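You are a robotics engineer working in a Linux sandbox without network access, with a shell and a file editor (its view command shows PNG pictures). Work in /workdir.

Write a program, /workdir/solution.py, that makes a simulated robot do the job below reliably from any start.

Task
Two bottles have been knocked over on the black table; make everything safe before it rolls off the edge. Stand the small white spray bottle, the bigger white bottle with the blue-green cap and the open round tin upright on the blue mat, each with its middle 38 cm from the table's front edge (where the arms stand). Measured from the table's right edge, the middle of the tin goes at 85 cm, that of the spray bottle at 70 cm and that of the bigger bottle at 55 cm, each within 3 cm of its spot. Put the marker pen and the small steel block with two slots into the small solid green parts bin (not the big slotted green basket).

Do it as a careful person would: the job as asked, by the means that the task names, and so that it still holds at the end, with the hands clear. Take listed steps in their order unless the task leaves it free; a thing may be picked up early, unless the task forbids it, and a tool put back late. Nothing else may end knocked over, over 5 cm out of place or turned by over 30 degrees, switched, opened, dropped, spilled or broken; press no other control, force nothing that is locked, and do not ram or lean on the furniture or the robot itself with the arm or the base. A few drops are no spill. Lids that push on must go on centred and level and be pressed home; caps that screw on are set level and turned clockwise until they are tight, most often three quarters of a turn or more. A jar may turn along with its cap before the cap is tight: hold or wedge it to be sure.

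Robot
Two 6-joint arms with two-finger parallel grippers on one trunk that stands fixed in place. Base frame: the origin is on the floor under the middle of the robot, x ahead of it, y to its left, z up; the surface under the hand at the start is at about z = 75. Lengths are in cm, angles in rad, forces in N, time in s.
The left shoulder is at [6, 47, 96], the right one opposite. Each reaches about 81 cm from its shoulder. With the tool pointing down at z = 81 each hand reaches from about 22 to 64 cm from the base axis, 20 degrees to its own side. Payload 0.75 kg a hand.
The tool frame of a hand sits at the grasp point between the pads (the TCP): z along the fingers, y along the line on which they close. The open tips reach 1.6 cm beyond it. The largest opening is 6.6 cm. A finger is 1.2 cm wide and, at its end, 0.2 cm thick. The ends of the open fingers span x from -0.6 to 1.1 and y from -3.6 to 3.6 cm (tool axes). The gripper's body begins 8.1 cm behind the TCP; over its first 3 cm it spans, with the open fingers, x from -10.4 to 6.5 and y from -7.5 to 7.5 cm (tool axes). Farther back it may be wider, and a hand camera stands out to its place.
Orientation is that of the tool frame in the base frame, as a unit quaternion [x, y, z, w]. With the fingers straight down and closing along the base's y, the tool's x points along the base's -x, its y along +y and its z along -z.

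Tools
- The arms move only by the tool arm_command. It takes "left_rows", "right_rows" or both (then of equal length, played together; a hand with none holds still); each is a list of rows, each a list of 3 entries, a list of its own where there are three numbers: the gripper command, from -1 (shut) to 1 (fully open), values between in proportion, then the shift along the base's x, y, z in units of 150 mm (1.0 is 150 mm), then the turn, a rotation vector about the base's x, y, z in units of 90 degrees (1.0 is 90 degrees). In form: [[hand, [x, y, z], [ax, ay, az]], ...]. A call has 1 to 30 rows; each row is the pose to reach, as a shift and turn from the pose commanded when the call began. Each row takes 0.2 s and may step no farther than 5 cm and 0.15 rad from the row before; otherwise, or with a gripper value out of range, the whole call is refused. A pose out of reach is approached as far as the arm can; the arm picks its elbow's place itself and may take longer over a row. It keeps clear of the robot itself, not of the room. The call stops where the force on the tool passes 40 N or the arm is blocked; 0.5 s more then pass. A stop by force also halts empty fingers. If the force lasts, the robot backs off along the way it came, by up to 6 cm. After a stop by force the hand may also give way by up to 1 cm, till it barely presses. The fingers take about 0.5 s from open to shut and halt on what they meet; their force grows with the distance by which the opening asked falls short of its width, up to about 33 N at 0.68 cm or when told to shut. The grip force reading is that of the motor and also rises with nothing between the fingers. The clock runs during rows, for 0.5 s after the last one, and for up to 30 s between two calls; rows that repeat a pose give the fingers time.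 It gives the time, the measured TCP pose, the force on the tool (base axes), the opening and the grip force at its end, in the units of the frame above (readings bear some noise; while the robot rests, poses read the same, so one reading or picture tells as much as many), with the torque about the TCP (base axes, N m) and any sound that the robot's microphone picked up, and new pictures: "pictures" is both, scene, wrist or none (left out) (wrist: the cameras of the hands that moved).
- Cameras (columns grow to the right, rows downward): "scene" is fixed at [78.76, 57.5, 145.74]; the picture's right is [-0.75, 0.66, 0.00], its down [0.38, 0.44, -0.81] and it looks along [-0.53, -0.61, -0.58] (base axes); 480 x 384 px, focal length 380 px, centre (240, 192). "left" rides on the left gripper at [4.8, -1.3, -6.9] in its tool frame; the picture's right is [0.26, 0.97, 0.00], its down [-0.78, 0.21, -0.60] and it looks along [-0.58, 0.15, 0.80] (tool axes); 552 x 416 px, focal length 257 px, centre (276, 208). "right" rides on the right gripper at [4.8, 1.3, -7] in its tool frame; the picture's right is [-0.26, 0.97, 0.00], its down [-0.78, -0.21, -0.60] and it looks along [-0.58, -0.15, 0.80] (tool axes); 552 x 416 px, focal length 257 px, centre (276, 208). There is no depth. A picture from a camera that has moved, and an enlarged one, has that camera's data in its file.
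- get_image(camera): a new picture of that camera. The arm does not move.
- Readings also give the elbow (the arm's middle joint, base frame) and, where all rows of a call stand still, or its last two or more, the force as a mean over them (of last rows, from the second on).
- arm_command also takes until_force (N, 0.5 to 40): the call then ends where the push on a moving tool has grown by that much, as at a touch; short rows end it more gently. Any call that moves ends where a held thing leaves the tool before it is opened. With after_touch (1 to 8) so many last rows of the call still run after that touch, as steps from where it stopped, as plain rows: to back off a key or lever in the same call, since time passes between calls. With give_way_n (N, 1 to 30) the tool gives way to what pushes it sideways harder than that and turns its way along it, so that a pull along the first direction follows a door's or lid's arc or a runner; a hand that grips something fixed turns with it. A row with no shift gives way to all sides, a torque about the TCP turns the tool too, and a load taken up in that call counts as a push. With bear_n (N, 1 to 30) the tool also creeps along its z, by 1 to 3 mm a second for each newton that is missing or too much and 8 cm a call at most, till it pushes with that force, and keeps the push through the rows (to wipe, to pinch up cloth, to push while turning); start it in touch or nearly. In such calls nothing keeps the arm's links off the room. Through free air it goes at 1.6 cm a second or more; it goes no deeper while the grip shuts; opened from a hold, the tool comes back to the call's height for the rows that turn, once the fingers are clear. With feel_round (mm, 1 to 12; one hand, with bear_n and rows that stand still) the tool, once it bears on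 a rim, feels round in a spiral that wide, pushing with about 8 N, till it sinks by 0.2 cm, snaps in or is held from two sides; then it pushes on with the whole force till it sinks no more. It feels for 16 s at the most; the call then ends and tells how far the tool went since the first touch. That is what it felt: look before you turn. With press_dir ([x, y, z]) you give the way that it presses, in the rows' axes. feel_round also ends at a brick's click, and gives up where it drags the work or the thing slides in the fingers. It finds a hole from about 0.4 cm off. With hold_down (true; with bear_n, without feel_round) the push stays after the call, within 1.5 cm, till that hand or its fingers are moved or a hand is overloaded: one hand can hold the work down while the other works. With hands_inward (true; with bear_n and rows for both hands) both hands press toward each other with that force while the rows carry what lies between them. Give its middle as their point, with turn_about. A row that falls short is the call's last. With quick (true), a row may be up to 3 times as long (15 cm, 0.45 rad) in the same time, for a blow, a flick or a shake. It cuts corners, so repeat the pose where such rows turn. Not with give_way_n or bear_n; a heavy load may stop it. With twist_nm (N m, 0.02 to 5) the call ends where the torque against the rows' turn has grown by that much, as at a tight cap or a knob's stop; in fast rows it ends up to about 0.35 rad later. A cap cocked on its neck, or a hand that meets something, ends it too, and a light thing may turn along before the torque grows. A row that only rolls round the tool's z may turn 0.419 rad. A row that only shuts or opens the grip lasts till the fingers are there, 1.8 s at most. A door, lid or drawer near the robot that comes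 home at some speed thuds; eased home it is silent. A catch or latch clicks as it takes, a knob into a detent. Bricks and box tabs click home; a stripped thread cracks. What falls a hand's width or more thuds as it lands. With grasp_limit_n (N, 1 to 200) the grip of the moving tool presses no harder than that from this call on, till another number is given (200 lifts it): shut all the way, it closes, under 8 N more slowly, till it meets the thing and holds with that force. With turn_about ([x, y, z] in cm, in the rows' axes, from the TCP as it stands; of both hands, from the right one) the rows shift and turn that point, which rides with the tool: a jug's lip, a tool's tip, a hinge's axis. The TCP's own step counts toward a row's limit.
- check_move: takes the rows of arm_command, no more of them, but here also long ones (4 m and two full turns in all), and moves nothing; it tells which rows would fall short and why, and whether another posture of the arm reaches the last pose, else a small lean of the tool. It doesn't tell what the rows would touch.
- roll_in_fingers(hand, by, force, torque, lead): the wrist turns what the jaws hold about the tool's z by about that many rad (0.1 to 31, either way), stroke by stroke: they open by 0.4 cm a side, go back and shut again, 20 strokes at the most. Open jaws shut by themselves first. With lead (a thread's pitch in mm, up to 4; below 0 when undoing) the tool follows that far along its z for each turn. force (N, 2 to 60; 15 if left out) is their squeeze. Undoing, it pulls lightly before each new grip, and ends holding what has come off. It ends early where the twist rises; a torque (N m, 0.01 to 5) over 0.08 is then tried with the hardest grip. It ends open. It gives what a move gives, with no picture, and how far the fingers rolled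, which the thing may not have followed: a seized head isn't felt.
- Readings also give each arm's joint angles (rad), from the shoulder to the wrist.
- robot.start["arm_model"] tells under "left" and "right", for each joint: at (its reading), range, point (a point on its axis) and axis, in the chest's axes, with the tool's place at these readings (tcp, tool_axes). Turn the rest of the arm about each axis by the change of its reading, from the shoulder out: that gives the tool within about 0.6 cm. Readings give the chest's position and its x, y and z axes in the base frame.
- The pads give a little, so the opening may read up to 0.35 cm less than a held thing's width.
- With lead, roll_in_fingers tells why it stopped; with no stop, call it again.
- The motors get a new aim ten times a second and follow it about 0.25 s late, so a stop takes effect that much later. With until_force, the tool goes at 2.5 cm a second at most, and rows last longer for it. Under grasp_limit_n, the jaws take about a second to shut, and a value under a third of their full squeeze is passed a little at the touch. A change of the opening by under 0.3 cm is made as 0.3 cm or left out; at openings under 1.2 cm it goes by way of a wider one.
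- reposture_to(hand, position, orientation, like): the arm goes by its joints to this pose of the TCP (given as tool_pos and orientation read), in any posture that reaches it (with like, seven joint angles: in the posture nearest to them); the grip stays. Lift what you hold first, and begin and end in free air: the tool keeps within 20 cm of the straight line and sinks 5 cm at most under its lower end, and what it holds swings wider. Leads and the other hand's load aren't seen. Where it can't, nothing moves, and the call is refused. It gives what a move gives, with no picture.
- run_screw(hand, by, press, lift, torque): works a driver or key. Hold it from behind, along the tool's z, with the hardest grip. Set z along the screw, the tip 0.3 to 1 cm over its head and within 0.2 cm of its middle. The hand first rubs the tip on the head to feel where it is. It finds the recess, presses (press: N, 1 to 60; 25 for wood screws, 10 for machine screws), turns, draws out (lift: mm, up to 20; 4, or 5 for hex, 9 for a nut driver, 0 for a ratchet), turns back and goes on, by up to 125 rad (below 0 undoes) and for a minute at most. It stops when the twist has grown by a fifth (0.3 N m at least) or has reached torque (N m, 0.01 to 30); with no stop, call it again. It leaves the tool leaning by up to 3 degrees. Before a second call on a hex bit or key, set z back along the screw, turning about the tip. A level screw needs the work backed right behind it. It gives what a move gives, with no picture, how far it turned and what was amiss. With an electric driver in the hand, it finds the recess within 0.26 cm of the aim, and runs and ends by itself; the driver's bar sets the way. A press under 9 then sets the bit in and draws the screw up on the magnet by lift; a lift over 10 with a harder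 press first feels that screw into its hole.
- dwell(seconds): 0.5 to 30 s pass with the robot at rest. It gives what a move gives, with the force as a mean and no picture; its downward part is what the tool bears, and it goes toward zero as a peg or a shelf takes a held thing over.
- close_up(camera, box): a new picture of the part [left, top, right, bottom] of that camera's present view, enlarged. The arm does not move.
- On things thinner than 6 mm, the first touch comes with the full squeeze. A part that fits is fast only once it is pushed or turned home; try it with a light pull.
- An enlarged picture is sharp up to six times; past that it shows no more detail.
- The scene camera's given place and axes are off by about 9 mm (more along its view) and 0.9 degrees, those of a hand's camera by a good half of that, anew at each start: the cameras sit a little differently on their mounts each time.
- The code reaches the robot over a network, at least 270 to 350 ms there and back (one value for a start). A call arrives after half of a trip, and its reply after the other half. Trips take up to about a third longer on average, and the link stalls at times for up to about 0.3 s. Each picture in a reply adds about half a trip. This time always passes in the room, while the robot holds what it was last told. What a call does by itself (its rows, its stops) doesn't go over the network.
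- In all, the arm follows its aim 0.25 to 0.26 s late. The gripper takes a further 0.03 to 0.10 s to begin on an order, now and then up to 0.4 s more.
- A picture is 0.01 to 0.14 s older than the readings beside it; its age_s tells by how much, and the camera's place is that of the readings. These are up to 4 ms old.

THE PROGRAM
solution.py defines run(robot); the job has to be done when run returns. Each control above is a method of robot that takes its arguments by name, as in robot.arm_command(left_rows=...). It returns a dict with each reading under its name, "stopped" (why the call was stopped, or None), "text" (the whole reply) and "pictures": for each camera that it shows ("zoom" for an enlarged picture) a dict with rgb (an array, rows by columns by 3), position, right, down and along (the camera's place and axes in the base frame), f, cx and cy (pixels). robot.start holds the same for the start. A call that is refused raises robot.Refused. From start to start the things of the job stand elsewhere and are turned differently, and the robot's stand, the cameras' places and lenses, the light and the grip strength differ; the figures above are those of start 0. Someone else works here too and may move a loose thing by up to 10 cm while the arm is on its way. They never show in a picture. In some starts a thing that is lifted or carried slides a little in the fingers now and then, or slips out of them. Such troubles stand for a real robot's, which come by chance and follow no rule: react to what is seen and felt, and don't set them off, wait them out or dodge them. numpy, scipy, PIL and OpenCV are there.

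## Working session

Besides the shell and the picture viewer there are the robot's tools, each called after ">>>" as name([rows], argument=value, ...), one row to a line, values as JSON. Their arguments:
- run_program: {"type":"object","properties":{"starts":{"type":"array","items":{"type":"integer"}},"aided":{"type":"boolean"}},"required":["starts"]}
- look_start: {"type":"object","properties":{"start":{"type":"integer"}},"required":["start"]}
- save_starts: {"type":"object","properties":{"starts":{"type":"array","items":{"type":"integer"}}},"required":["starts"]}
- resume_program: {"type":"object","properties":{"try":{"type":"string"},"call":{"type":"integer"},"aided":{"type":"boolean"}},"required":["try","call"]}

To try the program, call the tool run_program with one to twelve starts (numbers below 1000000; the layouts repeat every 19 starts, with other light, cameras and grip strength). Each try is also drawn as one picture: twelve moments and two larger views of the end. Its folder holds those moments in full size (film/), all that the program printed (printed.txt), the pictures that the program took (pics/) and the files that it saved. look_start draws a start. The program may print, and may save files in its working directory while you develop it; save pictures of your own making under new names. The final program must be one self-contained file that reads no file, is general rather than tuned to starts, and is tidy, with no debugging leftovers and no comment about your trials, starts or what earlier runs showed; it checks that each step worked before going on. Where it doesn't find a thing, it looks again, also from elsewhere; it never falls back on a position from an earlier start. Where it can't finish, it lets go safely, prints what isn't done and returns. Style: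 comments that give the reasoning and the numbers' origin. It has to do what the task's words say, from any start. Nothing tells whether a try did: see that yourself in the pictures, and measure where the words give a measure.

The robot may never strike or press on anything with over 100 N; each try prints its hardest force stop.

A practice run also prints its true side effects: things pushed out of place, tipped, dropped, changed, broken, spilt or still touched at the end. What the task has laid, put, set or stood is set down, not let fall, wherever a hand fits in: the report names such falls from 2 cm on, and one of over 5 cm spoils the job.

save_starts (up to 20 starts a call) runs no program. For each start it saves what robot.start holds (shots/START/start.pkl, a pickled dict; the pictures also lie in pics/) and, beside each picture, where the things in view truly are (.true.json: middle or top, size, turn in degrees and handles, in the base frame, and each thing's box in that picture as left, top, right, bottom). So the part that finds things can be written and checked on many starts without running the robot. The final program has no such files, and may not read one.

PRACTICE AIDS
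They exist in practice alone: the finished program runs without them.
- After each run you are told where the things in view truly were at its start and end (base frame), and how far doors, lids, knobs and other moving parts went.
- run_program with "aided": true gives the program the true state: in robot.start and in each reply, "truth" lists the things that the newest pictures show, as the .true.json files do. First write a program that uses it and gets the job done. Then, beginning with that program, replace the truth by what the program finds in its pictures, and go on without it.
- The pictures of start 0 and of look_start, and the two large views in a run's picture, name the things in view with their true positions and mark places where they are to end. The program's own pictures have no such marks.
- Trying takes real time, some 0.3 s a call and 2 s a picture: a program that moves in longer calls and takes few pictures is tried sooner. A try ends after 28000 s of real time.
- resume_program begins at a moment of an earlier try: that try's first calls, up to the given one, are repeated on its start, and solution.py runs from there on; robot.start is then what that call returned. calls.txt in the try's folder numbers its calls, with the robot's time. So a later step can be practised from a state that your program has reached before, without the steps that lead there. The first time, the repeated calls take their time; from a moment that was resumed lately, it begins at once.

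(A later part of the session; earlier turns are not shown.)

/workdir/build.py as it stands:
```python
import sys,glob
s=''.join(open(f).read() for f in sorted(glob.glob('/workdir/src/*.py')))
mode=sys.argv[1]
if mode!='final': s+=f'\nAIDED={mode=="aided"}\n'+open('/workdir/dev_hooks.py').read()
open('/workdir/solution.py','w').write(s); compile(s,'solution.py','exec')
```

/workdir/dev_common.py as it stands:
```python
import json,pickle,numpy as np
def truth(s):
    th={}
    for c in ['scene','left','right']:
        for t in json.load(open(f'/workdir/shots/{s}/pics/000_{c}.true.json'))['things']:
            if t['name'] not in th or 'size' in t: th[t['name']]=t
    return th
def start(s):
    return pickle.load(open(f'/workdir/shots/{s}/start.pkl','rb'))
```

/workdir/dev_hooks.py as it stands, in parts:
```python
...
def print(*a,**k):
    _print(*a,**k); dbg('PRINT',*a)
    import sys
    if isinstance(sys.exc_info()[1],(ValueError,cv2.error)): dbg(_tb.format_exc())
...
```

```bash
cd /workdir && cat src/40_shapes.py src/45_fit.py
```

```text
# ---------------------------------------------------------------------------------- the things
@dataclass
class Solid:
    """A box, or a cylinder about its z, for keeping clear of."""
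    pose: np.ndarray
    half: np.ndarray
    round: bool = False

    def moved(self, pose):
        return Solid(pose @ self.pose, self.half, self.round)

    def distance(self, points):
        """Distance of points from the surface; negative inside."""
        x, y, z = np.moveaxis(np.abs((points - self.pose[:3, 3]) @ self.pose[:3, :3]), -1, 0)
        beyond = [np.hypot(x, y) - self.half[0]] if self.round else [x - self.half[0], y - self.half[1]]
        beyond.append(z - self.half[2])
        outside = np.sqrt(sum(np.maximum(each, 0) ** 2 for each in beyond))
        return outside + np.minimum(np.maximum.reduce(beyond), 0)

    def hides(self, eye, points):
        """Which points lie behind it, or behind the box around it, as seen from `eye`."""
        start, ends = (eye - self.pose[:3, 3]) @ self.pose[:3, :3], (points - self.pose[:3, 3]) @ self.pose[:3, :3]
        shares = (np.array([[-self.half], [self.half]]) - start) / (ends - start + 1e-9)
        enter, leave = shares.min(0).max(-1), shares.max(0).min(-1)
        return (enter < leave) & (enter < 1) & (leave > 0)

    def points(self):
        """Points all over it, as far apart as a finger is wide."""
        points = skin(cuboid(*np.column_stack([-self.half, self.half])), 1.2)
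        if self.round:
            points[:, :2] *= (self.half[0] / np.maximum(length(points[:, :2]), self.half[0]))[:, None]
        return carry(self.pose, points)


def solid_around(points, round_=False):
    low, high = points.reshape(-1, 3).min(0), points.reshape(-1, 3).max(0)
    return Solid(frame(np.eye(3), (low + high) / 2), (high - low) / 2, round_)


@dataclass
class Part:
    """A convex piece of a thing and its colour; None if its edges show too faintly to be of use."""
    points: np.ndarray
    colour: str
    round: bool = False
    facing: np.ndarray = None  # for a flat patch, the side from which it is seen


def turned(colour, *profile, facing=None):
    """A part that is round about z, from (radius, height) pairs."""
    spokes = turn_z(np.linspace(0, 2 * np.pi, 32, endpoint=False))[:, :, 0]
    return Part(np.concatenate([radius * spokes + height * UP for radius, height in profile]), colour, True, facing)


def square(colour, x, y, z, facing=None):
    """A part that is a box, from its extents."""
    return Part(cuboid(x, y, z).reshape(-1, 3), colour, False, facing)


def ways_to_hold(tilts, heights, beyonds, cost, sides=(0.0,)):
    """The tool's poses in a thing's frame, and how unwelcome each is.

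    The fingers close along the thing's y. `tilt` is the angle, in degrees, between them and its
    axis, and the point aimed at lies `beyond` the TCP, so that the tips can stay off the table.
    """
    poses, costs = [], []
    for tilt, height, beyond, side, roll in itertools.product(tilts, heights, beyonds, sides, (0, np.pi)):
        attitude = tool_attitude(0.0, np.radians(tilt), roll)
        poses.append(frame(attitude, [0, side, height] - beyond * attitude[:, 2]))
        costs.append(cost(tilt, height, beyond))
    return np.array(poses), np.array(costs)


@dataclass(eq=False)
class Shape:
    """What a thing is like. Its frame is at its middle, with z along its axis or upward."""
    name: str
    parts: list
    stances: tuple  # how it can rest on the table
    width: float = 0.0  # between the fingers
    ways: tuple = None  # to hold it
    marks: list = field(default_factory=list)  # parts that only serve to recognise it

    def __post_init__(self):
        self.round = self.parts[0].round
        self.height = max(part.points[:, 2].max() for part in self.parts)
        self.radius = self.parts[0].points[:, 0].max()
        for part in self.parts + self.marks:
            part.points = part.points - self.height / 2 * UP
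        if self.ways:
            self.grasps, self.grasp_costs = shifted(self.ways[0], -self.height / 2 * UP), self.ways[1]
        self.visible = [part for part in self.parts + self.marks if part.colour]
        self.solids = [solid_around(part.points, part.round) for part in self.parts]
        self.points = np.concatenate([solid.points() for solid in self.solids])

    def resting(self, stance, x, y, yaw=0.0):
        """Its pose on the table; lying, its top points toward `yaw` and its x points down."""
        if stance == "lying":
            return frame(turn_z(yaw) @ turn_y(np.pi / 2), [x, y, TABLE_Z + self.radius])
        return frame(turn_z(yaw), [x, y, TABLE_Z + self.height / 2])


# The sizes below were measured on scaled pictures of the things. The bottles are best held near the middle of
# their bodies, where they don't swing, and from the side, where the hand keeps away from cap and spray button.
SPRAY = Shape(
    "spray bottle",
    [turned("white", (2.22, 0), (2.22, 8.5), (1.9, 9.4), (1.3, 10.0)),
     turned("white", (1.3, 10.0), (1.3, 11.3)),
     turned("white", (0.9, 11.3), (0.9, 12.1), (0.72, 13.8))],
    ("upright", "lying"), width=4.44,
    ways=ways_to_hold(
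        range(20, 131, 10), (5.0, 6.3, 7.6), (0.0, 0.6),
        lambda tilt, height, beyond: 0.2 * abs(height - 6) + 0.5 * beyond + 0.03 * max(40 - tilt, 0)))
REFILL = Shape(
    "bigger bottle",
    [turned("white", (2.9, 0), (2.9, 11.7), (2.6, 13.0), (2.0, 13.7), (1.15, 14.5)),
     turned("teal", (1.37, 14.75), (1.37, 16.2))],
    ("upright", "lying"), width=5.8,
    ways=ways_to_hold(
        range(20, 131, 10), (7.5, 9.0, 10.5), (0.0, 0.6),
        lambda tilt, height, beyond: 0.2 * abs(height - 8.5) + beyond + 0.03 * max(40 - tilt, 0)))
# The tin is wider than the hand opens, so it is pinched by its wall, one finger inside.
TIN = Shape(
    "tin", [turned("cream", (3.65, 0), (3.65, 6.6))], ("upright", "lying"), width=0.3,
    ways=ways_to_hold(
        range(0, 51, 10), (6.0,), (0.0,), lambda tilt, height, beyond: (tilt / 25) ** 2, (-3.5, 3.5)),
    marks=[turned("black", (3.35, 6.6), facing=UP)])  # its dark opening
# The pen is thinner than the fingertips are long, so it is held by their very ends.
PEN = Shape(
    "marker pen",
    [turned("white", (0.85, 0.9), (0.85, 8.6)),
     turned("black", (0.9, 8.6), (0.9, 13.5)),
     turned("black", (0.75, 0), (0.75, 0.9))],
    ("lying",), width=1.7,
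    ways=ways_to_hold(
        range(40, 141, 10), (3.5, 5.0, 6.5, 8.0, 9.5), (0.9, 1.05),
        lambda tilt, height, beyond: 0.25 * abs(height - 6.5) + 6 * (beyond - 0.9) + 0.04 * abs(tilt - 90)))
# The block is heavy, so it is held at its middle only.
BLOCK = Shape(
    "steel block", [square(None, (-3.5, 3.5), (-2, 2), (0, 2))], ("upright",), width=4.0,
    ways=ways_to_hold(
        range(0, 51, 10), (1.0,), (0.85, 1.15), lambda tilt, height, beyond: 0.04 * tilt + beyond - 0.85),
    marks=[square("white", (-3.5, 3.5), (-2, 2), (2, 2), UP),  # its bright top and the two slots
           square("black", (-2.3, -0.9), (-0.2, 0.2), (2, 2), UP),
           square("black", (0.9, 2.3), (-0.2, 0.2), (2, 2), UP)])
# The bin has a low front wall between two posts, and a ledge along the top of its back wall.
BIN_FLOOR, BIN_INSIDE = 0.4, np.array([5.0, 8.0])
BIN = Shape(
    "parts bin",
    [square("green", (-5.5, -5.05), (-8.5, 8.5), (0, 7.5)), square("green", (5.05, 5.5), (-8.5, 8.5), (0, 7.5)),
     square("green", (-5.5, 5.5), (8.1, 8.5), (0, 7.5)), square("green", (-5.5, 5.5), (7.3, 8.5), (6.9, 7.5)),
     square("green", (-5.5, 5.5), (-8.5, -8.1), (0, 4.3)),
     square("green", (-5.5, -4.0), (-8.5, -8.1), (0, 7.5)), square("green", (4.0, 5.5), (-8.5, -8.1), (0, 7.5))],
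    ("upright",),
    marks=[square("green", (-5.4, 5.4), (-8.4, 8.4), (0, BIN_FLOOR)),  # its floor and its label
           square("white", (-3.25, 3.25), (-8.5, -8.5), (0.65, 3.1), np.array([0, -1, 0]))])


@dataclass(eq=False)
class Thing:
    """What is known about one thing on the table."""
    shape: Shape
    pose: np.ndarray = None  # None while it is not known
    spot: np.ndarray = None  # where it is to stand; None if it goes into the bin
    placed: bool = False
    hint: np.ndarray = None  # where to look first while its pose is not known
    searches: int = 0  # for it, in vain and in a row
    alarms: int = 0  # how often it seemed to be gone but was not
    tries: int = 0  # moves begun

    def lose(self, near=None):
        """Forget its pose; it is thought to be near there, or near the place given."""
        if self.pose is not None or near is not None:
            self.hint = self.pose[:3, 3] if near is None else near
        self.pose, self.placed = None, False

    def solids(self):
        return [solid.moved(self.pose) for solid in self.shape.solids]

    def stance(self):
        return "upright" if self.pose[2, 2] > 0.7 else "lying"


# ------------------------------------------------------------------------ recognising the things
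def looks(colour, logs):
    """For log colours: a tone that steps down at the edges of a thing of this colour, and their likeness to it.

    The limits lie midway between the colours as they were measured on pictures of the things.
    """
    red, green, blue = np.moveaxis(logs, -1, 0)
    least, most = np.minimum(np.minimum(red, green), blue), np.maximum(np.maximum(red, green), blue)
    if colour == "white":
        return least - 1.5 * (most - least), ramp(least, 4.1, 5.3) * ramp(most - least, 0.34, 0.18)
    if colour == "black":
        return -most, ramp(most, 5.2, 4.3)
    if colour == "teal":
        excess = np.minimum(green, blue) - red
        return 2 * excess, ramp(excess, 0.1, 0.4) * ramp(green - blue, 0.25, 0.1)
    if colour == "cream":
        excess = np.minimum(red, green) - blue
        yellow = ramp(red - green, 0.3, 0.18) * ramp(green - red, 0.25, 0.12)  # neither orange tape nor green
        return 2 * excess + most / 2, ramp(excess, 0.06, 0.25) * yellow
    if colour == "blue":
        excess = blue - np.maximum(red, green)
        return 3 * excess, ramp(excess, 0.08, 0.15) * ramp(blue - red, 0.2, 0.3) * ramp(red, 5.0, 4.7)
    excess = green - np.maximum(red, blue)
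    return 3 * excess, ramp(excess, 0.06, 0.3)


class Contour:
    """The convex outline of a part in a view."""

    def __init__(self, view, part, points):
        self.part, self.depth = part, view.depth(points).mean()
        pixels = view.project(points)
        order = cv2.convexHull(pixels.astype(np.float32), returnPoints=False)[:, 0]
        self.pixels = pixels[order]
        sides = np.roll(self.pixels, -1, 0) - self.pixels
        self.normals = sides[:, ::-1] * [1, -1] / (length(sides)[:, None] + 1e-9)
        # A sample every half centimetre, or every fourth pixel if that is more.
        gone = np.append(0, np.cumsum(length(sides)))
        count = min(int(gone[-1] / max(0.5 * view.f / self.depth, 4)) + 1, 200)
        places = np.interp((np.arange(count) + 0.5) / count * gone[-1], gone, np.arange(len(gone)))
        side, share = np.divmod(places, 1)
        side = side.astype(int) % len(order)
        first, second = points[order[side]], points[np.roll(order, -1)[side]]
        self.samples, self.outward = first + share[:, None] * (second - first), self.normals[side]

    def contains(self, pixels):
        return (pixels @ self.normals.T < np.sum(self.pixels * self.normals, 1)).all(1)


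def outline(view, shape, pose, screens):
    """For each colour of a thing, points on the edges that this view would show, and their outward normals."""
    eye, contours, edges = view.pose[:3, 3], [], {}
    for part in shape.visible:
        points = carry(pose, part.points)
        points = points[view.depth(points) > 1]
        if len(points) > 2 and (part.facing is None
                                or pose[:3, :3] @ part.facing @ (eye - points[0]) > 0.25 * length(eye - points[0])):
            contours.append(Contour(view, part, points))
    for own in contours:
        # Right before the lens, the least error of the model would shift an edge across the picture.
        pixels, keep = view.project(own.samples), view.shows(own.samples) & (view.depth(own.samples) > 4)
        for other in contours:
            if other is own or own.part.facing is not None or other.part.facing is not None:
                continue
            if other.part.colour == own.part.colour:
                keep &= ~other.contains(pixels + 2.5 * own.outward)
            elif other.depth < own.depth:
                keep &= ~other.contains(pixels - 1.5 * own.outward)
        edges.setdefault(own.part.colour, []).append((own.samples[keep], own.outward[keep]))
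    for colour, pieces in edges.items():
        points, normals = (np.concatenate(each) for each in zip(*pieces))
        keep = np.ones(len(points), bool)
        for solid in screens if len(points) else ():
            keep &= ~solid.hides(eye, points)
        if keep.any():
            yield colour, points[keep], normals[keep]


def edge_evidence(view, colour, points, normals, reach):
    """Offsets up to `reach` across an outline, and how much the picture has an edge of this colour there."""
    offsets = np.linspace(-reach, reach, 2 * int(min(14 * reach, 12)) + 3)
    scale = view.f / view.depth(points)[:, None, None]
    middles = view.project(points)[:, None] + scale * offsets[:, None] * normals[:, None]
    # Four probes, a blur's width away: inside, outside, and both ways along the outline.
    across = (1.2 + 0.02 * scale) * normals[:, None]
    along = across[..., ::-1] * [1, -1]
    probes = middles + np.array([-across, across, -along, along])
    logs = sample(view.logs, probes)
    tone, likeness = looks(colour, logs[:2])
    step = np.maximum(tone[0] - tone[1], 0)
    # Shade and reflections can spoil a thing's colour, so any edge that runs the right way counts in part.
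    contrast = np.maximum(length(logs[0] - logs[1]) - 2 * length(logs[2] - logs[3]), 0)
    evidence = (0.45 * np.minimum(2 * likeness[0], 1) * step ** 2 / (step ** 2 + 0.3 ** 2)
                + 0.55 * contrast ** 2 / (contrast ** 2 + 0.13 ** 2))
    return offsets, evidence * (sample(view.free, probes[:2].round()) > 0).all(0)


@dataclass
class Sighting:
    pose: np.ndarray
    score: float  # the share of the outline that the pictures bear out
    seen: int  # the number of samples that this rests on

    @property
    def support(self):
        """For ranking: chance edges give a sample up to about 0.3, so only what is above that counts."""
        return (self.score - 0.3) * self.seen


# How far a fit may shift (cm) and turn (rad) a thing: on the table, heaped in the bin, and between the fingers.
ON_TABLE = np.array([2, 2, 1e-4, 1e-5, 1e-5, 0.5])
IN_BIN = np.array([2, 2, 0.7, 0.2, 0.2, 0.5])
IN_HAND = np.array([1, 0.15, 1, 0.03, 0.2, 0.03])
NEAR, WIDE = (1.2, 0.8, 0.5, 0.3), (2.0, 1.4, 1.0, 0.6, 0.3)  # how far each round of a fit looks for edges


def fit_outline(shape, pose, views, screens, reaches=NEAR, spread=ON_TABLE, axes=None):
    """Move a thing's model till its outline lies on the edges in the pictures.

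    It shifts along and turns about `axes` (upright at its middle if None), held back by `spread`.
    """
    if axes is None:
        axes = frame(np.eye(3), pose[:3, 3])
        if shape.round and pose[2, 2] > 0.7:
            spread = np.append(spread[:5], 1e-5)  # its turn about its own axis does not show
    gone = np.zeros(6)
    for reach in reaches:
        normal, slope = np.diag(spread ** -2.0), -gone / spread ** 2
        moved = axes @ nudge(gone) @ np.linalg.inv(axes) @ pose
        for view in views:
            for colour, points, normals in outline(view, shape, moved, screens):
                offsets, evidence = edge_evidence(view, colour, points, normals, reach)
                near = evidence * np.exp(-0.4 * (offsets / reach) ** 2)
                peak = np.maximum(near - 0.9 * near.max(1, keepdims=True), 0) * (
                    np.abs(np.arange(len(offsets)) - near.argmax(1)[:, None]) < 3)
                miss = peak @ offsets / (peak.sum(1) + 1e-9)
                # The way in which a point has to move to cross the edge in the picture.
                local = (points - view.pose[:3, 3]) @ view.pose[:3, :3]
                way = np.column_stack([normals, -np.sum(normals * local[:, :2], 1) / local[:, 2]]) @ view.pose[:3, :3].T
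                way, lever = way @ axes[:3, :3], (points - axes[:3, 3]) @ axes[:3, :3] - gone[:3]
                change = np.hstack([way, np.cross(lever, way)])
                weight = near.max(1) ** 2 / (miss ** 2 + (0.5 * reach) ** 2)
                normal += change.T @ (weight[:, None] * change)
                slope += change.T @ (weight * miss)
        gone += np.linalg.solve(normal, slope)
    return judge(shape, axes @ nudge(gone) @ np.linalg.inv(axes) @ pose, views, screens)


def judge(shape, pose, views, screens):
    """How well the pictures bear out a thing at this pose."""
    best = np.concatenate([[]] + [edge_evidence(view, *edge, 0.25)[1].max(1)
                                  for view in views for edge in outline(view, shape, pose, screens)])
    # Four empty samples are added, so that a short piece of edge can't score high.
    return Sighting(pose, best.sum() / (len(best) + 4), len(best))


def colour_map(views, colour, height):
    """The share of the views that see this colour at each place, `height` above the table."""
    total, count = 0.0, 0.3
    for view in views:
        free = view.flatten(view.free * 255, COARSE, height) > 250
        total, count = total + free * looks(colour, view.flatten(view.logs, COARSE, height))[1], count + free
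    return (total / count).astype(np.float32)


def candidates(shape, stance, views, area, lift):
    """Poses at which the views agree on a patch of a thing's colour and size; `area` masks the map."""
    parts = shape.parts if shape is BIN else shape.visible[:1]
    body = solid_around(np.concatenate([part.points for part in parts]), shape.round)
    home = shape.resting(stance, 0, 0) @ body.pose
    levels = (-0.8, 0, 0.8) if stance == "upright" and body.half[2] > 1 else (0,)
    shares = np.mean([colour_map(views, parts[0].colour, home[2, 3] - TABLE_Z + lift + level * body.half[2])
                      for level in levels], 0) ** 2
    # The template is the thing's footprint less a band around it; 14 cm each way take in the largest.
    offsets = np.indices((28 * COARSE + 1,) * 2) / COARSE - 14
    cells = np.dstack([*offsets, np.zeros_like(offsets[0])])
    yaws = np.zeros(1) if shape.round and stance == "upright" else np.radians(np.arange(0, 180, 12))
    responses = []
    for yaw in yaws:
        away = Solid(frame(turn_z(yaw) @ home[:3, :3], np.zeros(3)), body.half, body.round).distance(cells)
        inside, around = away < 0.01, (away > 0.4) & (away < 1.2 + 0.4 * body.half.min())
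        responses.append(area * cv2.filter2D(shares, -1, inside / inside.sum() - around / around.sum()))
    responses = np.array(responses)
    peaks = np.argwhere((responses == ndimage.maximum_filter(responses, (5, 9, 9), mode="wrap")) & (responses > 0.03))
    for turn, *cell in peaks[np.argsort(-responses[tuple(peaks.T)])[:6]]:
        # The patch does not tell which end is which; only for some things is that all the same.
        for flip in (0,) if len(yaws) == 1 or shape is BLOCK else (0, np.pi):
            pose = shape.resting(stance, *(MAP_CORNER + np.array(cell) / COARSE), yaws[turn] + flip)
            yield shifted(pose, lift * UP - pose[:3, :3] @ body.pose[:3, 3] * [1, 1, 0])


def search(shape, views, area, screens, lift=0.0):
    """Sightings of a thing within an area of the map, the best first; with `lift`, it lies about that high."""
    def fitted(pose):
        """The fit to the eight views that show it largest."""
        near = [view for view in views if view.shows(carry(pose, shape.points[::7])).mean() > 0.3]
        near = sorted(near, key=lambda view: view.depth(pose[:3, 3]) / view.f)[:8]
        return fit_outline(shape, pose, near, screens, WIDE, IN_BIN if lift else ON_TABLE)

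    found = [fitted(pose) for stance in shape.stances for pose in candidates(shape, stance, views, area, lift)]
    # A fit can catch on the wrong edge, so the best ones are tried again from a little aside.
    for sighting in sorted(found, key=lambda each: -each.support)[:2]:
        found += [fitted(shifted(sighting.pose, 1.5 * way)) for way in turn_z(np.arange(4) * np.pi / 2)[:, 0]]
    return sorted(found, key=lambda each: -each.support)
```

```bash
cd /workdir/runs/021_start211 && python -c "
from PIL import Image
names=['235_right','242_zoom','245_right','246_zoom','249_right','250_zoom']
ims=[Image.open(f'pics/{n}.png').convert('RGB') for n in names]
print([i.size for i in ims])
W=Image.new('RGB',(552*3,440*2))
for k,i in enumerate(ims): W.paste(i.resize((552,int(i.size[1]*552/i.size[0]))),((k%3)*552,(k//3)*440))
W.save('/workdir/view/s211.png')
"; cat /workdir/dev_hooks.py; sed -n 1,60p /workdir/dev.py; cat /workdir/t21.py
```

```text
[(552, 416), (480, 384), (552, 416), (480, 384), (552, 416), (480, 384)]

# ======================================================================= development hooks
import pickle as _pickle, time as _time, traceback as _tb, inspect as _inspect
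_LOG=[]; _OUT=open('dbg.txt','w'); _JOB=[None]; _CLOCK=[0]
np.set_printoptions(precision=2,suppress=True,linewidth=220)
def dbg(*a): _print(f'{_CLOCK[0]:6.1f}',*a,file=_OUT,flush=True)
_call=Rig.call
def _c(self,control,**k):
    r=_call(self,control,**k); _CLOCK[0]=r.get('clock',_CLOCK[0]); j=_JOB[0]
    if r.get('stopped'): dbg('STOPPED',r['stopped'])
    odd=[l for l in r.get('text','').splitlines() if l.strip() and not l.startswith(('left_','right_','chest','clock','left joints','right joints','stops so far'))]
    if control=='reposture_to': dbg('ANCHOR')
    if odd and not r.get('pictures'): dbg('TEXT',control,odd)
    e={a:b for a,b in r.items() if a!='text'}; tag=control
    if r.get('pictures'):
        names=[f.function for f in _inspect.stack(0)]
        tag=('zoom' if control=='close_up' else 'survey') if 'survey' in names else next(n for n in names if n in('check','watch','locate','approach','deliver','lower','inspect'))
        e['belief']={sh.name:(t.pose,t.placed) for sh,t in j.things.items()}; e['held']=j.held and j.held.shape.name; e['grasp']=j.grasp; e['current']=getattr(j,'current',None)
        dbg('  PIC',sum(len(x.get('pictures',())) for _,x in _LOG),tag,list(r['pictures']))
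    _LOG.append((tag,e)); return r
Rig.call=_c
_play=Arm._play
def _p(self,aims,**k):
    try: _play(self,aims,**k)
    finally:
        r=_LOG[-1][1]
        dbg('     ',self.hand[0],len(aims),'at',self.pose[:3,3],'miss',self.miss(),'gap',self.gap,'F',r.get(self.hand+'_force'),'cmd',(self.model.tool(self.aim)-self.model.tool(self.q))[:3,3] if self.aim is not None else None,'way',''.join('+' if w>0 else '-' for w in self.way),'L',(1000*np.where(self.way>0,self.learnt[1],self.learnt[-1])).round().astype(int))
Arm._play=_p
_move=Job.move
def _m(self,thing,plan):
    self.current=thing.shape.name
    dbg('MOVE',thing.shape.name,thing.pose[:3,3],thing.stance(),plan.hand,'cost %.1f t%.0f open %.1f'%(plan.cost,np.degrees(np.arccos(-(np.linalg.inv(thing.pose)@plan.pick)[2,2])),plan.opening),'stop',None if plan.stopover is None else plan.stopover[:3,3]); _move(self,thing,plan)
Job.move=_m
_lower=Job.lower
def _l(self,arm,place,*a):
    dbg('LOWER'); r=_lower(self,arm,place,*a); dbg('TOUCH at',(arm.pose-place)[:3,3]); return r
Job.lower=_l
_bf=Eyes._best_fit
def _b(self,thing,pose,others,views,**k):
    f=_bf(self,thing,pose,others,views,**k)
    if f.seen: dbg('    fit','HAND' if k else '',thing.shape.name,views[0].camera,'%.2f/%d'%(f.score,f.seen),(f.pose-pose)[:3,3],'%.0f deg'%np.degrees(length(turn_between(pose,f.pose))))
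    return f
Eyes._best_fit=_b
_search=search
def search(shape,views,*a):
    F=_search(shape,views,*a); dbg('    search',shape.name,len(views),*['%.2f/%d%s'%(f.score,f.seen,np.round(f.pose[:3,3],1)) for i,f in enumerate(F) if all(length((f.pose-g.pose)[:3,3])>1 for g in F[:i])][:3]); return F
_note=Eyes.note
def _n(self,thing,pose): _note(self,thing,pose); dbg('NOTE',thing.shape.name,pose[:3,3],thing.stance(),'placed',thing.placed,thing.spot)
Eyes.note=_n
_print=print
def print(*a,**k):
    _print(*a,**k); dbg('PRINT',*a)
    import sys
    if isinstance(sys.exc_info()[1],(ValueError,cv2.error)): dbg(_tb.format_exc())
def run(robot):
    _LOG.append(('start',robot.start)); _JOB[0]=j=Job(robot); t=_time.process_time()
    try: j.run()
    except Exception: dbg(_tb.format_exc()); raise
    finally:
        dbg('END cpu',_time.process_time()-t); _pickle.dump(_LOG,open('log.pkl','wb')); _pickle.dump(j.calibration.values,open('values.pkl','wb'))
import sys,pickle,time,glob,os,json
for _f in sorted(glob.glob('/workdir/src/*.py')): exec(compile(open(_f).read(),_f,'exec'))
np.set_printoptions(precision=2,suppress=True,linewidth=200)
from dev_common import truth,start
def load(path):
    L=pickle.load(open(path,'rb')); V=[]; q={}; g={}; st=L[0][1]
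    for tag,r in L:
        for h in HANDS:
            if h+'_joint angles' in r: q[h]=np.array(r[h+'_joint angles'])[JOINTS]; g[h]=r[h+'_finger_gap']
        for k,p in r.get('pictures',{}).items():
            v=View(p,'scene' if k=='zoom' else k,dict(q),dict(g)); v.tag=tag; V.append(v)
    return st,V
def sheet(ims,name,cols=5,w=400):
    ims=[cv2.resize(i,(w,w*3//4),interpolation=cv2.INTER_AREA) for i in ims]
    while len(ims)%cols: ims.append(ims[0]*0)
    cv2.imwrite(f'/workdir/view/{name}.png',np.vstack([np.hstack(ims[i:i+cols]) for i in range(0,len(ims),cols)])[:,:,::-1])
def calibrated(run):
    f=f'/workdir/runs/{run}/cal2.pkl'
    st,V=load(f'/workdir/runs/{run}/log.pkl'); C=Calibration(st)
    S=[v for v in V if v.tag in('start','survey','zoom')]
    if os.path.exists(f): C.values,P=pickle.load(open(f,'rb'))
    else:
        C.fit(S); P=[v.pose for v in S]; pickle.dump((C.values,P),open(f,'wb'))
    for v in V: C.place(v)
    for v,p in zip(S,P): v.pose=p
    return st,V,C
def alltruth(s):
    t={}
    for k in (s%19+19,s%19): t.update(truth(k))
    return t
def crop(v,c,half,size=160):
    c=np.array(c,float); d=v.depth(c)
    if d<3: return None
    p=v.project(c); k=half*v.f/d*2/size
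    if not sample(v.free,p[None])[0]: return None
    M=np.array([[k,0,p[0]-k*size/2],[0,k,p[1]-k*size/2]])
    return cv2.warpAffine(v.rgb,M,(size,size),flags=cv2.INTER_CUBIC|cv2.WARP_INVERSE_MAP)
NAMES={SPRAY:'white spray bottle',REFILL:'refill bottle',TIN:'cream tin',PEN:'marker pen',BLOCK:'gauge block',BIN:'green spare bin'}
def true_pose(shape,t):
    e=t.get(NAMES[shape])
    if e is None: return None
    c=np.array(e['centre']); yaw=np.radians(e['yaw'])
    if shape is PEN: return shape.resting('lying',*c[:2],yaw)
    if shape in(SPRAY,REFILL) and e['tilt']>45:
        top=np.array(t['spray button' if shape is SPRAY else 'refill cap']['centre']); d=top-c; d[2]=0; d/=length(d)
        m=c+d*(1.5 if shape is SPRAY else .2); return shape.resting('lying',*m[:2],np.arctan2(d[1],d[0]))
    return shape.resting('upright',*c[:2],yaw)
def yaw_of(P): return np.degrees(np.arctan2(*(P[1::-1,0] if P[2,2]>.7 else P[1::-1,2])))
def draw(v,shape,pose,im=None,screens=(),col=(255,0,255)):
    im=v.rgb.copy() if im is None else im
    for c,p,n in outline(v,shape,pose,screens):
        for a,b in zip(v.project(p),n): cv2.line(im,tuple(a.round().astype(int)),tuple((a+3*b).round().astype(int)),col,1)
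    return im
RUNS=sorted(os.path.basename(os.path.dirname(f)) for f in glob.glob('/workdir/runs/00[6-9]*/log.pkl')+glob.glob('/workdir/runs/010*/log.pkl'))
def sno(run): return int(run.split('start')[1])
def replay(run):
    """views with the run's own calibration, and the log entry of each"""
    st,V=load(f'/workdir/runs/{run}/log.pkl'); C=Calibration(st); C.values=pickle.load(open(f'/workdir/runs/{run}/values.pkl','rb'))
    L=[r for t,r in pickle.load(open(f'/workdir/runs/{run}/log.pkl','rb')) for k in r.get('pictures',{})]
    for v,r in zip(V,L): C.place(v); v.log=r
from dev import *
import multiprocessing as mp
class R: pass
def one(run):
    st,V,C=calibrated(run); S=[v for v in V if v.tag in('start','survey','zoom')]; T=alltruth(sno(run))
    r=R(); r.start=st; j=Job(r); j.planner.table=measure_table(S); j.eyes.find(list(j.things.values()),S); o=[]
    for sh,t in j.things.items():
        P=true_pose(sh,T)
        if t.pose is None: o.append('none'); continue
        near=[v for v in S if v.shows(carry(t.pose,sh.points[::7])).mean()>.3]; near=sorted(near,key=lambda v:v.depth(t.pose[:3,3])/v.f)[:8]
        sc=judge(sh,t.pose,near,j.eyes.screens(t))
        o.append('%.1f/%.0f(%.2f)'%(length((t.pose-P)[:3,3]),0 if sh.round and P[2,2]>.7 else (yaw_of(t.pose)-yaw_of(P)+90)%(180 if sh is BLOCK else 360)-90,sc.score))
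    return ' '.join([run.ljust(12),*[x.ljust(14) for x in o],str(len(find_clutter(S,j.planner.table,j.things[BIN].pose)))])
if __name__=='__main__':
    runs=sys.argv[1:] or RUNS+sorted(os.path.basename(os.path.dirname(f)) for f in glob.glob('runs/017*/log.pkl'))
    with mp.Pool(4) as p:
        for l in p.imap(one,runs): print(l,flush=True)
```

View /workdir/view/s211.png

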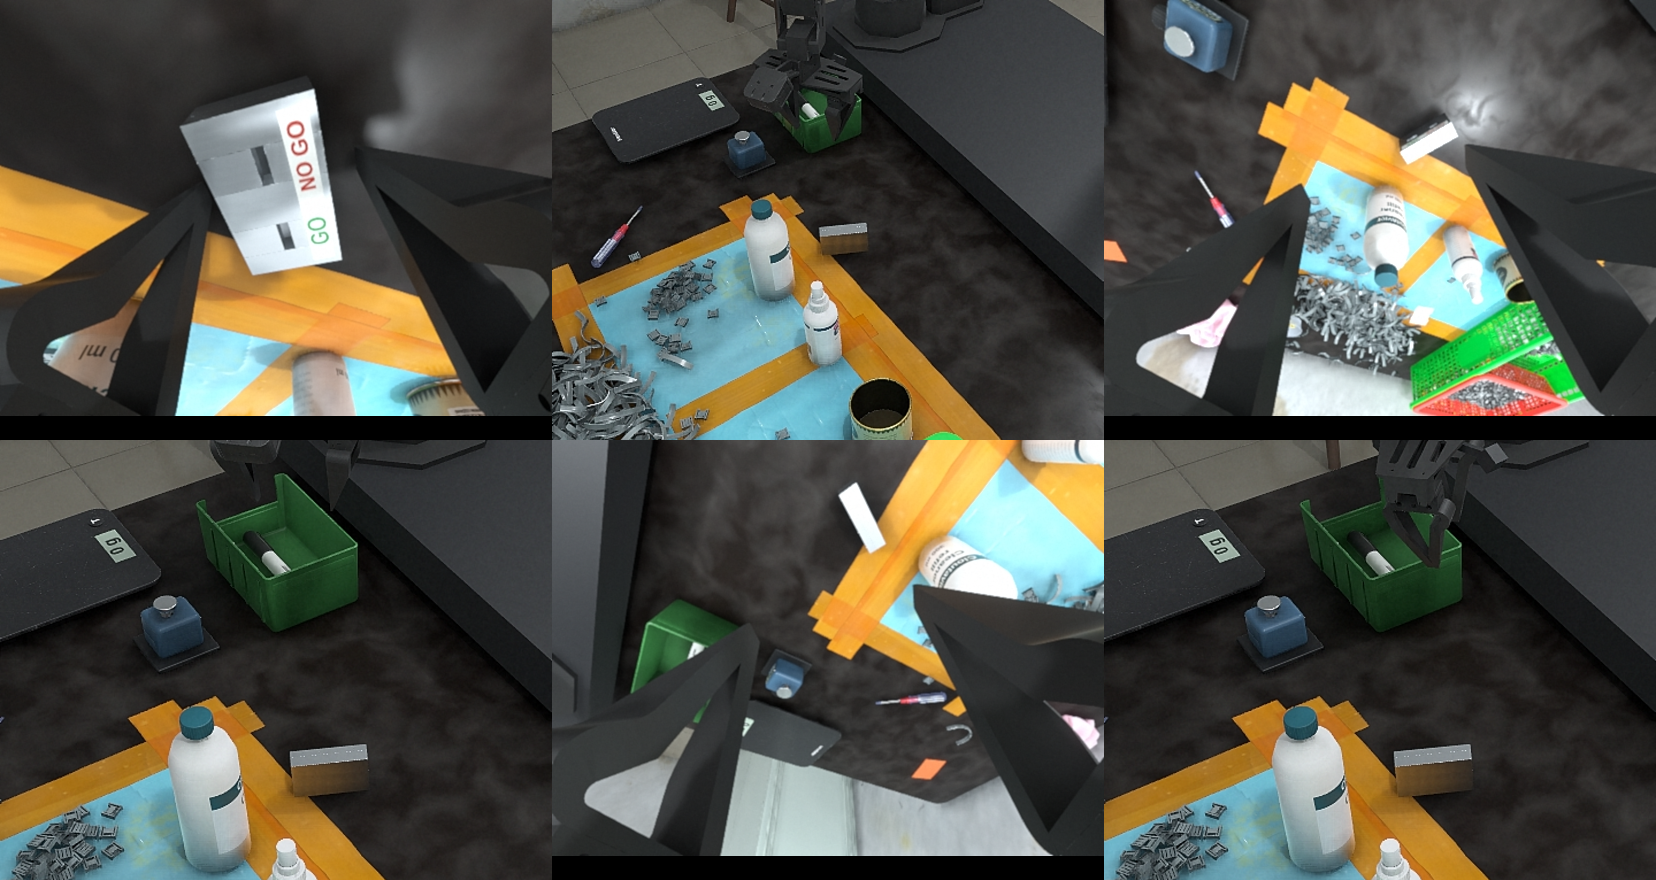

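```bash
cd /workdir && python build.py dev && tail -8 dev.py && ls runs | tail -50 | tr '\n' ' ' && grep -n "BLOCK" src/*.py
```

```text
    """views with the run's own calibration, and the log entry of each"""
    st,V=load(f'/workdir/runs/{run}/log.pkl'); C=Calibration(st); C.values=pickle.load(open(f'/workdir/runs/{run}/values.pkl','rb'))
    L=[r for t,r in pickle.load(open(f'/workdir/runs/{run}/log.pkl','rb')) for k in r.get('pictures',{})]
    for v,r in zip(V,L): C.place(v); v.log=r
    return st,V,C
SH={s.name:s for s in NAMES}
def believed(v,name): return v.log['belief'][name][0]
def screens_of(v,name): return [solid_around(PLATE)]+[s.moved(p) for n,(p,_) in v.log['belief'].items() if n!=name and p is not None for s in SH[n].solids]
015_start41 016_start41 017_start38 017_start40 017_start42 017_start43 017_start44 017_start45 017_start46 017_start47 017_start48 017_start49 017_start50 017_start51 018_start52 018_start53 018_start54 018_start55 018_start56 018_start58 018_start59 018_start60 018_start65 018_start68 019_start101 019_start102 019_start103 019_start104 019_start105 019_start107 019_start108 019_start111 019_start113 019_start114 019_start117 019_start118 020_start102 020_start107 021_start200 021_start201 021_start202 021_start203 021_start204 021_start205 021_start206 021_start207 021_start208 021_start209 021_start210 021_start211 src/40_shapes.py:139:BLOCK = Shape(
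src/45_fit.py:187:        for flip in (0,) if len(yaws) == 1 or shape is BLOCK else (0, np.pi):
src/70_eyes.py:67:        least = self.FOUND + 0.08 * (thing.shape is BLOCK)
src/70_eyes.py:79:        self._find_on_table([thing for thing in things if thing.shape not in (PEN, BLOCK)], views, reach)
src/70_eyes.py:80:        small = [thing for thing in things if thing.shape in (PEN, BLOCK)]
src/80_job.py:4:ORDER = (SPRAY, REFILL, TIN, PEN, BLOCK)
src/80_job.py:235:        doubt = 3.0 if into_bin and self.held.shape is BLOCK else 1.2
```

>>> run_program(starts=[211], aided=false)

```text
start 211: the program ran to its end; ended at 368 s after 233 calls; force stops 0; side effects: none; picture: runs/022_start211/film.png
truly, at the start (base frame, cm): white spray bottle middle [32.0, 5.4, 80.4], turned -90.0 degrees; blue mat top [54.0, 5.0, 75.0], turned -90.0 degrees; refill bottle middle [34.0, -13.2, 82.9], turned -90.0 degrees; cream tin middle [26.9, 24.9, 78.3], turned 40.0 degrees; gauge block middle [37.3, -2.2, 76.0], turned -138.0 degrees; green spare bin middle [28.0, -38.1, 78.7], turned 0.0 degrees; marker pen middle [32.5, 9.8, 75.9], turned -17.0 degrees; refill cap middle [34.0, -13.2, 90.4], turned -90.0 degrees; spray button middle [32.0, 5.4, 87.8], slid to -0.0 (shut 0.0, open 0.5); spray head middle [32.0, 5.4, 81.3], turned -90.0 degrees; counter key middle [42.9, -34.0, 80.8], slid to -0.0 (shut 0.0, open 0.6); tally counter middle [42.5, -34.0, 77.3], turned -90.0 degrees; reset knob middle [42.7, -36.9, 78.0], turned to -0.0 degrees (shut 0.0, open 360.0)
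truly, at the end (base frame, cm): white spray bottle middle [50.5, 8.8, 80.4], turned -60.0 degrees; blue mat top [54.0, 5.0, 75.0], turned -90.0 degrees; refill bottle middle [51.1, -6.0, 82.9], turned -90.0 degrees; cream tin middle [51.3, 23.7, 78.3], turned 49.0 degrees; gauge block middle [26.6, -37.5, 77.6], turned 180.0 degrees; green spare bin middle [28.0, -38.1, 78.7], turned 0.0 degrees; marker pen middle [28.0, -38.9, 76.3], turned -90.0 degrees; parts scale tare button middle [41.4, -57.3, 76.9], slid to -0.0 (shut 0.0, open 0.2); parts scale middle [50.0, -51.8, 75.9], turned -90.0 degrees; counter key middle [42.9, -34.0, 80.8], slid to -0.0 (shut 0.0, open 0.6)
truly, parts that move: spray button slides from 0 (shut) to 5 (open) mm: -0 at the start, -0 to -0 on the way, -0 at the end; counter key slides from 0 (shut) to 6 (open) mm: -0 at the start, -0 to -0 on the way, -0 at the end; reset knob turns from 0 (shut) to 360 (open) degrees: -0 at the start, -0 to -0 on the way, -0 at the end; parts scale tare button slides from 0 (shut) to 2 (open) mm: -0 at the start, -0 to -0 on the way, -0 at the end
The tin is not where it was.
All five things are in their places.
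```

```bash
cd /workdir && cat runs/021_start211/pics/245_right.json; echo; cat runs/021_start211/pics/246_zoom.json; echo; cat src/10_kin.py src/15_body.py src/20_view.py; sed -n '/def place/,/^    def [a-z_]*(self/p' src/30_cal.py; ls runs/021_start211/pics | head -60 | tr '\n' ' '
```

```text
{"position": [31.83, -17.97, 109.11], "right": [-0.4782, 0.878, -0.0213], "down": [0.7029, 0.3971, 0.5901], "along": [0.5265, 0.2672, -0.8071], "f": 257.0, "cx": 276.0, "cy": 208.0, "age_s": 0.027}
{"position": [81.51, 80.86, 172.43], "right": [-0.8204, 0.5717, 0.0], "down": [0.3678, 0.5278, -0.7656], "along": [-0.4377, -0.6281, -0.6433], "f": 1267.0, "cx": 421.0, "cy": 178.5, "age_s": 0.03}
# -------------------------------------------------------------------------------- kinematics
JOINTS = [0, 1, 3, 4, 5, 6]  # the third of the seven readings is a fixed dummy


class Kinematics:
    """One arm: waist, shoulder, elbow and a wrist whose three axes meet.

    The motors' readings are not the links' true angles. `errors` holds what the calibration
    finds: six zero offsets and, for each joint, how far it gives under the arm's own weight.
    """

    LEVERS = np.array([55.0, 55.0, 45.0, 20.0, 22.0, 11.0])  # about how far the hand goes for each rad

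    def __init__(self, start, hand):
        model = start["arm_model"][hand]
        _, shoulder, _, elbow, _, wrist, _ = np.array(model["point"])
        self.mirror = MIRROR[hand]
        self.shoulder = shoulder + start["chest position"]
        self.upper, self.fore = length(elbow - shoulder), length(wrist - elbow)
        self.hand = length(np.array(model["tcp"]) - wrist)
        # The upper arm is cranked: it leans forward by this much at a shoulder reading of zero.
        lean = np.arctan2((elbow - shoulder) @ turn_z(self.mirror * model["at"][0])[:, 0],
                          (elbow - shoulder)[2])
        self.crank = lean - model["at"][1]
        self.low, self.high = np.array(model["range"])[JOINTS].T
        self.errors = np.zeros(12)

    def chain(self, q):
        """Elbow, wrist and tool pose, and the six joint axes, for link angles q (..., 6)."""
        waist = turn_z(self.mirror * q[..., 0])
        elbow = self.shoulder + self.upper * (waist @ turn_y(q[..., 1] + self.crank))[..., 2]
        fore = waist @ turn_y(q[..., 1] + q[..., 2])
        wrist = elbow + self.fore * fore[..., 2]
        rolled = fore @ turn_z(self.mirror * q[..., 3])
        tool = rolled @ turn_y(q[..., 4]) @ turn_z(self.mirror * q[..., 5])
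        axes = (self.mirror * waist[..., 2], waist[..., 1], waist[..., 1],
                self.mirror * fore[..., 2], rolled[..., 1], self.mirror * tool[..., 2])
        return elbow, wrist, frame(tool, wrist + self.hand * tool[..., 2]), axes

    def tool(self, q):
        return self.chain(q)[2]

    def reach(self, q):
        """How far out from the shoulder the middle of the hand is."""
        _, wrist, tool, _ = self.chain(q)
        return length(((wrist + tool[..., :3, 3]) / 2 - self.shoulder)[..., :2])

    def slack(self, q):
        """True link angles less the motors' readings."""
        elbow, wrist, tool, axes = self.chain(q)
        # The hand's weight is taken to hang midway along it, a little toward its bracket.
        weight = (wrist + tool[..., :3, 3]) / 2 - tool[..., :3, 0]
        pivots = (self.shoulder, self.shoulder, elbow, wrist, wrist, wrist)
        levers = [np.sum(axis * np.cross(weight - pivot, -UP), -1)
                  for axis, pivot in zip(axes, pivots)]
        return self.errors[:6] + self.errors[6:] * np.stack(levers, -1)

    def true_tool(self, q):
        """Where the tool really is when the motors read q."""
        return self.tool(q + self.slack(q))

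    def solve(self, pose):
        """Link angles for tool poses, with the elbow up and the wrist bent the way it is at the start.

        A pose beyond reach gives an arm stretched straight, which `room` then rejects.
        """
        reach = pose[..., :3, 3] - self.hand * pose[..., :3, 2] - self.shoulder
        cosine = (length(reach) ** 2 - self.upper ** 2 - self.fore ** 2) / (2 * self.upper * self.fore)
        bend = np.arccos(np.clip(cosine, -1, 1))
        waist = np.arctan2(reach[..., 1], reach[..., 0])
        lean = (np.arctan2(length(reach[..., :2]), reach[..., 2])
                - np.arctan2(self.fore * np.sin(bend), self.upper + self.fore * np.cos(bend)))
        w = np.swapaxes(turn_z(waist) @ turn_y(lean + bend), -1, -2) @ pose[..., :3, :3]
        return np.stack([self.mirror * waist, lean - self.crank, bend + self.crank,
                         self.mirror * np.arctan2(w[..., 1, 2], w[..., 0, 2]),
                         np.arccos(np.clip(w[..., 2, 2], -1, 1)),
                         self.mirror * np.arctan2(w[..., 2, 1], -w[..., 2, 0])], -1)

    def motors(self, pose):
        """The motor readings at which the tool truly has this pose."""
        links = self.solve(pose)
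        return links - self.slack(links)

    def room(self, q):
        """Angle left to the nearest joint stop, stretched elbow or straight wrist.

        Within 0.2 rad of a straight wrist, a small step of the tool takes a large one of the joints. Within
        0.5 rad of a stretched elbow, the joints' friction has so short a lever that it reads as a 40 N collision.
        """
        stops = np.minimum(q - self.low, self.high - q).min(-1)
        return np.minimum(stops, np.minimum(q[..., 2] - self.crank - 0.5, np.abs(q[..., 4]) - 0.2))


# --------------------------------------------------------------------------- the robot's body
# Sizes are from the robot's description and from scaled pictures of the gripper (tool frame).
OPEN = 6.6
FINGER_TIP = 1.56  # how far the tips reach beyond the TCP


def taper(first, second):
    """Corners (2 x 2 x 2) of the solid between two rectangles (x from, to, y from, to, z)."""
    return np.array([[[(end[i], end[2 + j], end[4]) for end in (first, second)]
                      for j in (0, 1)] for i in (0, 1)], float)


def cuboid(x, y, z):
    return taper((*x, *y, z[0]), (*x, *y, z[1]))


def skin(corners, spacing):
    """Points all over such a solid's faces, at most `spacing` apart."""
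    counts = [int(np.ceil(length(np.diff(corners, axis=k)).max() / spacing)) + 1 for k in range(3)]
    shares = np.stack(np.meshgrid(*[np.linspace(0, 1, n) for n in counts]), -1).reshape(-1, 3)
    shares = shares[((shares == 0) | (shares == 1)).any(1)]
    weights = np.stack([1 - shares, shares], -1)
    return np.einsum("ni,nj,nk,ijkc->nc", weights[:, 0], weights[:, 1], weights[:, 2], corners)


def fingers(gap):
    """Each finger as a wedge and the root that joins it to the rail."""
    inner = gap / 2
    tip = (-0.3, 1.0, inner, inner + 0.3, FINGER_TIP)
    root = (-2.4, 2.7, inner + 0.4, inner + 2.95)
    one = [taper(tip, (*root, -5.5)), taper((*root, -5.5), (*root, -7.6))]
    return one + [solid * [1, -1, 1] for solid in one]


PALM = [cuboid((-1.9, 2.4), (-7.6, 7.6), (-7.6, -10.4)),  # rail of the fingers
        cuboid((-11.3, -3.0), (-2.6, 2.6), (-9.8, -14.2)),  # bracket
        cuboid((-3.5, 6.7), (-2.6, 2.6), (-10.0, -13.5)),  # motor and camera holder
        cuboid((-3.8, 3.8), (-3.8, 3.8), (-13.5, -23.0)),  # wrist
        cuboid((4.4, 6.7), (-2.5, 2.5), (-7.3, -10.0))]  # camera
LINK_RADIUS = 4.0
PLATE = cuboid((-20.0, 17.6), (-60.8, 60.8), (78.3, 83.3))  # both arms stand on it


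def link_points(start, end, radius=LINK_RADIUS):
    """Points whose hull covers an arm's link."""
    around = np.array(list(itertools.product((-1, 0, 1), repeat=3)), float)
    around *= radius / np.maximum(length(around), 1)[:, None]
    return (np.linspace(start, end, 6)[:, None] + around).reshape(-1, 3)


# ----------------------------------------------------------------------------------- pictures
# Maps of the table cover all that the two hands can reach, and the table's ends beside that.
MAP_CORNER, MAP_SIZE = np.array([6.0, -100.0]), np.array([76, 200])
COARSE = 2  # cells a cm for finding things, which makes the pen three cells wide


class View:
    """A picture with its camera's pose, as read and as calibrated, and the robot's state then."""

    def __init__(self, picture, camera, joints, gaps):
        self.rgb, self.camera, self.joints, self.gaps = picture["rgb"], camera, joints, gaps
        self.f, self.centre = picture["f"], np.array([picture["cx"], picture["cy"]]) - 0.5
        axes = np.array([picture["right"], picture["down"], picture["along"]]).T
        self.read = frame(Rotation.from_matrix(axes).as_matrix(), picture["position"])
        self.pose = self.read
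        self.free = np.ones(self.rgb.shape[:2], np.uint8)  # zero where the robot hides the view

    def logs(self):
        """The colours in logarithms, where light and exposure only add a constant, less the cast."""
        logs = to_logs(self.rgb)
        # Table, plate and fingers are dark and grey and fill much of any picture: they give the cast.
        few = logs[::4, ::4].reshape(-1, 3)
        few = few[(few.max(1) < np.quantile(few.max(1), 0.4)) & (np.ptp(few, axis=1) < 0.4)]
        cast = np.median(few - few.mean(1, keepdims=True), axis=0) if len(few) else 0
        # Where the sensor is saturated (5.59 is the logarithm of white), it shows no cast.
        return logs - cast * ramp(logs.min(2, keepdims=True), 5.55, 5.3)

    def project(self, points, pose=None):
        """Pixels of points; those behind the camera land far outside the picture."""
        pose = self.pose if pose is None else pose
        local = (points - pose[:3, 3]) @ pose[:3, :3]
        pixels = local[..., :2] / np.maximum(local[..., 2:], 0.1) * self.f + self.centre
        return np.where(local[..., 2:] > 0.1, np.clip(pixels, -9e3, 9e3), -9e3)

    def depth(self, points):
        return (points - self.pose[:3, 3]) @ self.pose[:3, 2]

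    def on_table(self, pixels, pose=None):
        """Where the rays through these pixels meet the table top."""
        pose = self.pose if pose is None else pose
        rays = np.column_stack([(pixels - self.centre) / self.f, np.ones(len(pixels))]) @ pose[:3, :3].T
        return pose[:3, 3] + rays * ((TABLE_Z - pose[2, 3]) / rays[:, 2:])

    def shows(self, points):
        """Which points are in the picture and not behind the robot."""
        return sample(self.free, self.project(points).round()) > 0

    def cover(self, mask, points, border):
        """Clear the mask where the hull of these points shows, and `border` pixels around it."""
        points = points[self.depth(points) > 0.7]
        if len(points) > 2:
            hull = cv2.convexHull(self.project(points).round().astype(np.int32))
            cv2.fillConvexPoly(mask, hull, 0)
            cv2.polylines(mask, [hull], True, 0, 2 * border + 1)

    def flatten(self, image, scale, height=0.0):
        """An image of this view laid onto the map, `height` above the table; `scale` cells a cm."""
        lens = np.array([[self.f, 0, self.centre[0]], [0, self.f, self.centre[1]], [0, 0, 1]])
        corner = np.array([*MAP_CORNER, TABLE_Z + height]) - self.pose[:3, 3]
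        warp = lens @ self.pose[:3, :3].T @ np.column_stack([[0, 1 / scale, 0], [1 / scale, 0, 0], corner])
        rows, columns = MAP_SIZE * scale
        flat = cv2.warpPerspective(image, warp, (columns, rows), flags=cv2.INTER_LINEAR | cv2.WARP_INVERSE_MAP)
        flat[warp[2, 0] * np.arange(columns) + warp[2, 1] * np.arange(rows)[:, None] + warp[2, 2] < 1] = 0
        return flat

    def open_table(self, scale):
        """The cells of the map, at the table's height, that neither the arms nor their plate hide."""
        free = self.free * 255
        self.cover(free, skin(PLATE, 8), 2)
        return self.flatten(free, scale) > 250


def sample(image, pixels):
    """Interpolated values of an image at pixels (..., 2); zero outside it."""
    flat = pixels.reshape(-1, 2).astype(np.float32)
    count = len(flat)
    flat = np.concatenate([flat, np.zeros((512 - count % 512, 2), np.float32)]).reshape(-1, 512, 2)
    values = cv2.remap(image, flat, None, cv2.INTER_LINEAR)
    return values.reshape((-1,) + image.shape[2:])[:count].reshape(pixels.shape[:-1] + image.shape[2:])


def map_places(scale):
    """The x and y of every cell of the map."""
    return np.moveaxis(np.indices(MAP_SIZE * scale), 0, -1) / scale + MAP_CORNER


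def to_logs(image):
    """The logarithm brings out the black top's faint mottling; blur and offset keep the grain down."""
    return np.log(cv2.GaussianBlur(image.astype(np.float32), (0, 0), 0.7) + 12)


    def place(self, view, border=6):
        """Give a view its true pose and mask the robot out of it."""
        view.pose = self.poses([view], self.values)[0]
        view.free[:] = 1
        for hand, arm in self.arms.items():
            q = view.joints[hand]
            elbow, wrist, tool, _ = arm.chain(q + arm.slack(q))
            solids = fingers(view.gaps[hand]) + (PALM[:2] if hand == view.camera else PALM)
            for solid in solids:
                view.cover(view.free, carry(tool, skin(solid, 2)), border)
            view.cover(view.free, link_points(arm.shoulder - 9 * UP, arm.shoulder, 7.0), 2)
            view.cover(view.free, link_points(arm.shoulder, elbow), 2)
            view.cover(view.free, link_points(elbow, wrist), 2)

    def fit(self, views):
000_left.json 000_left.png 000_right.json 000_right.png 000_scene.json 000_scene.png 006_right.json 006_right.png 009_right.json 009_right.png 011_right.json 011_right.png 014_right.json 014_right.png 016_right.json 016_right.png 019_right.json 019_right.png 023_right.json 023_right.png 025_right.json 025_right.png 029_left.json 029_left.png 032_left.json 032_left.png 035_left.json 035_left.png 037_left.json 037_left.png 040_left.json 040_left.png 043_left.json 043_left.png 047_left.json 047_left.png 050_left.json 050_left.png 052_zoom.json 052_zoom.png 053_zoom.json 053_zoom.png 054_zoom.json 054_zoom.png 056_zoom.json 056_zoom.png 062_left.json 062_left.png 064_left.json 064_left.png 067_left.json 067_left.png 069_left.json 069_left.png 074_left.json 074_left.png 075_zoom.json 075_zoom.png 088_left.json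 088_left.png 
```

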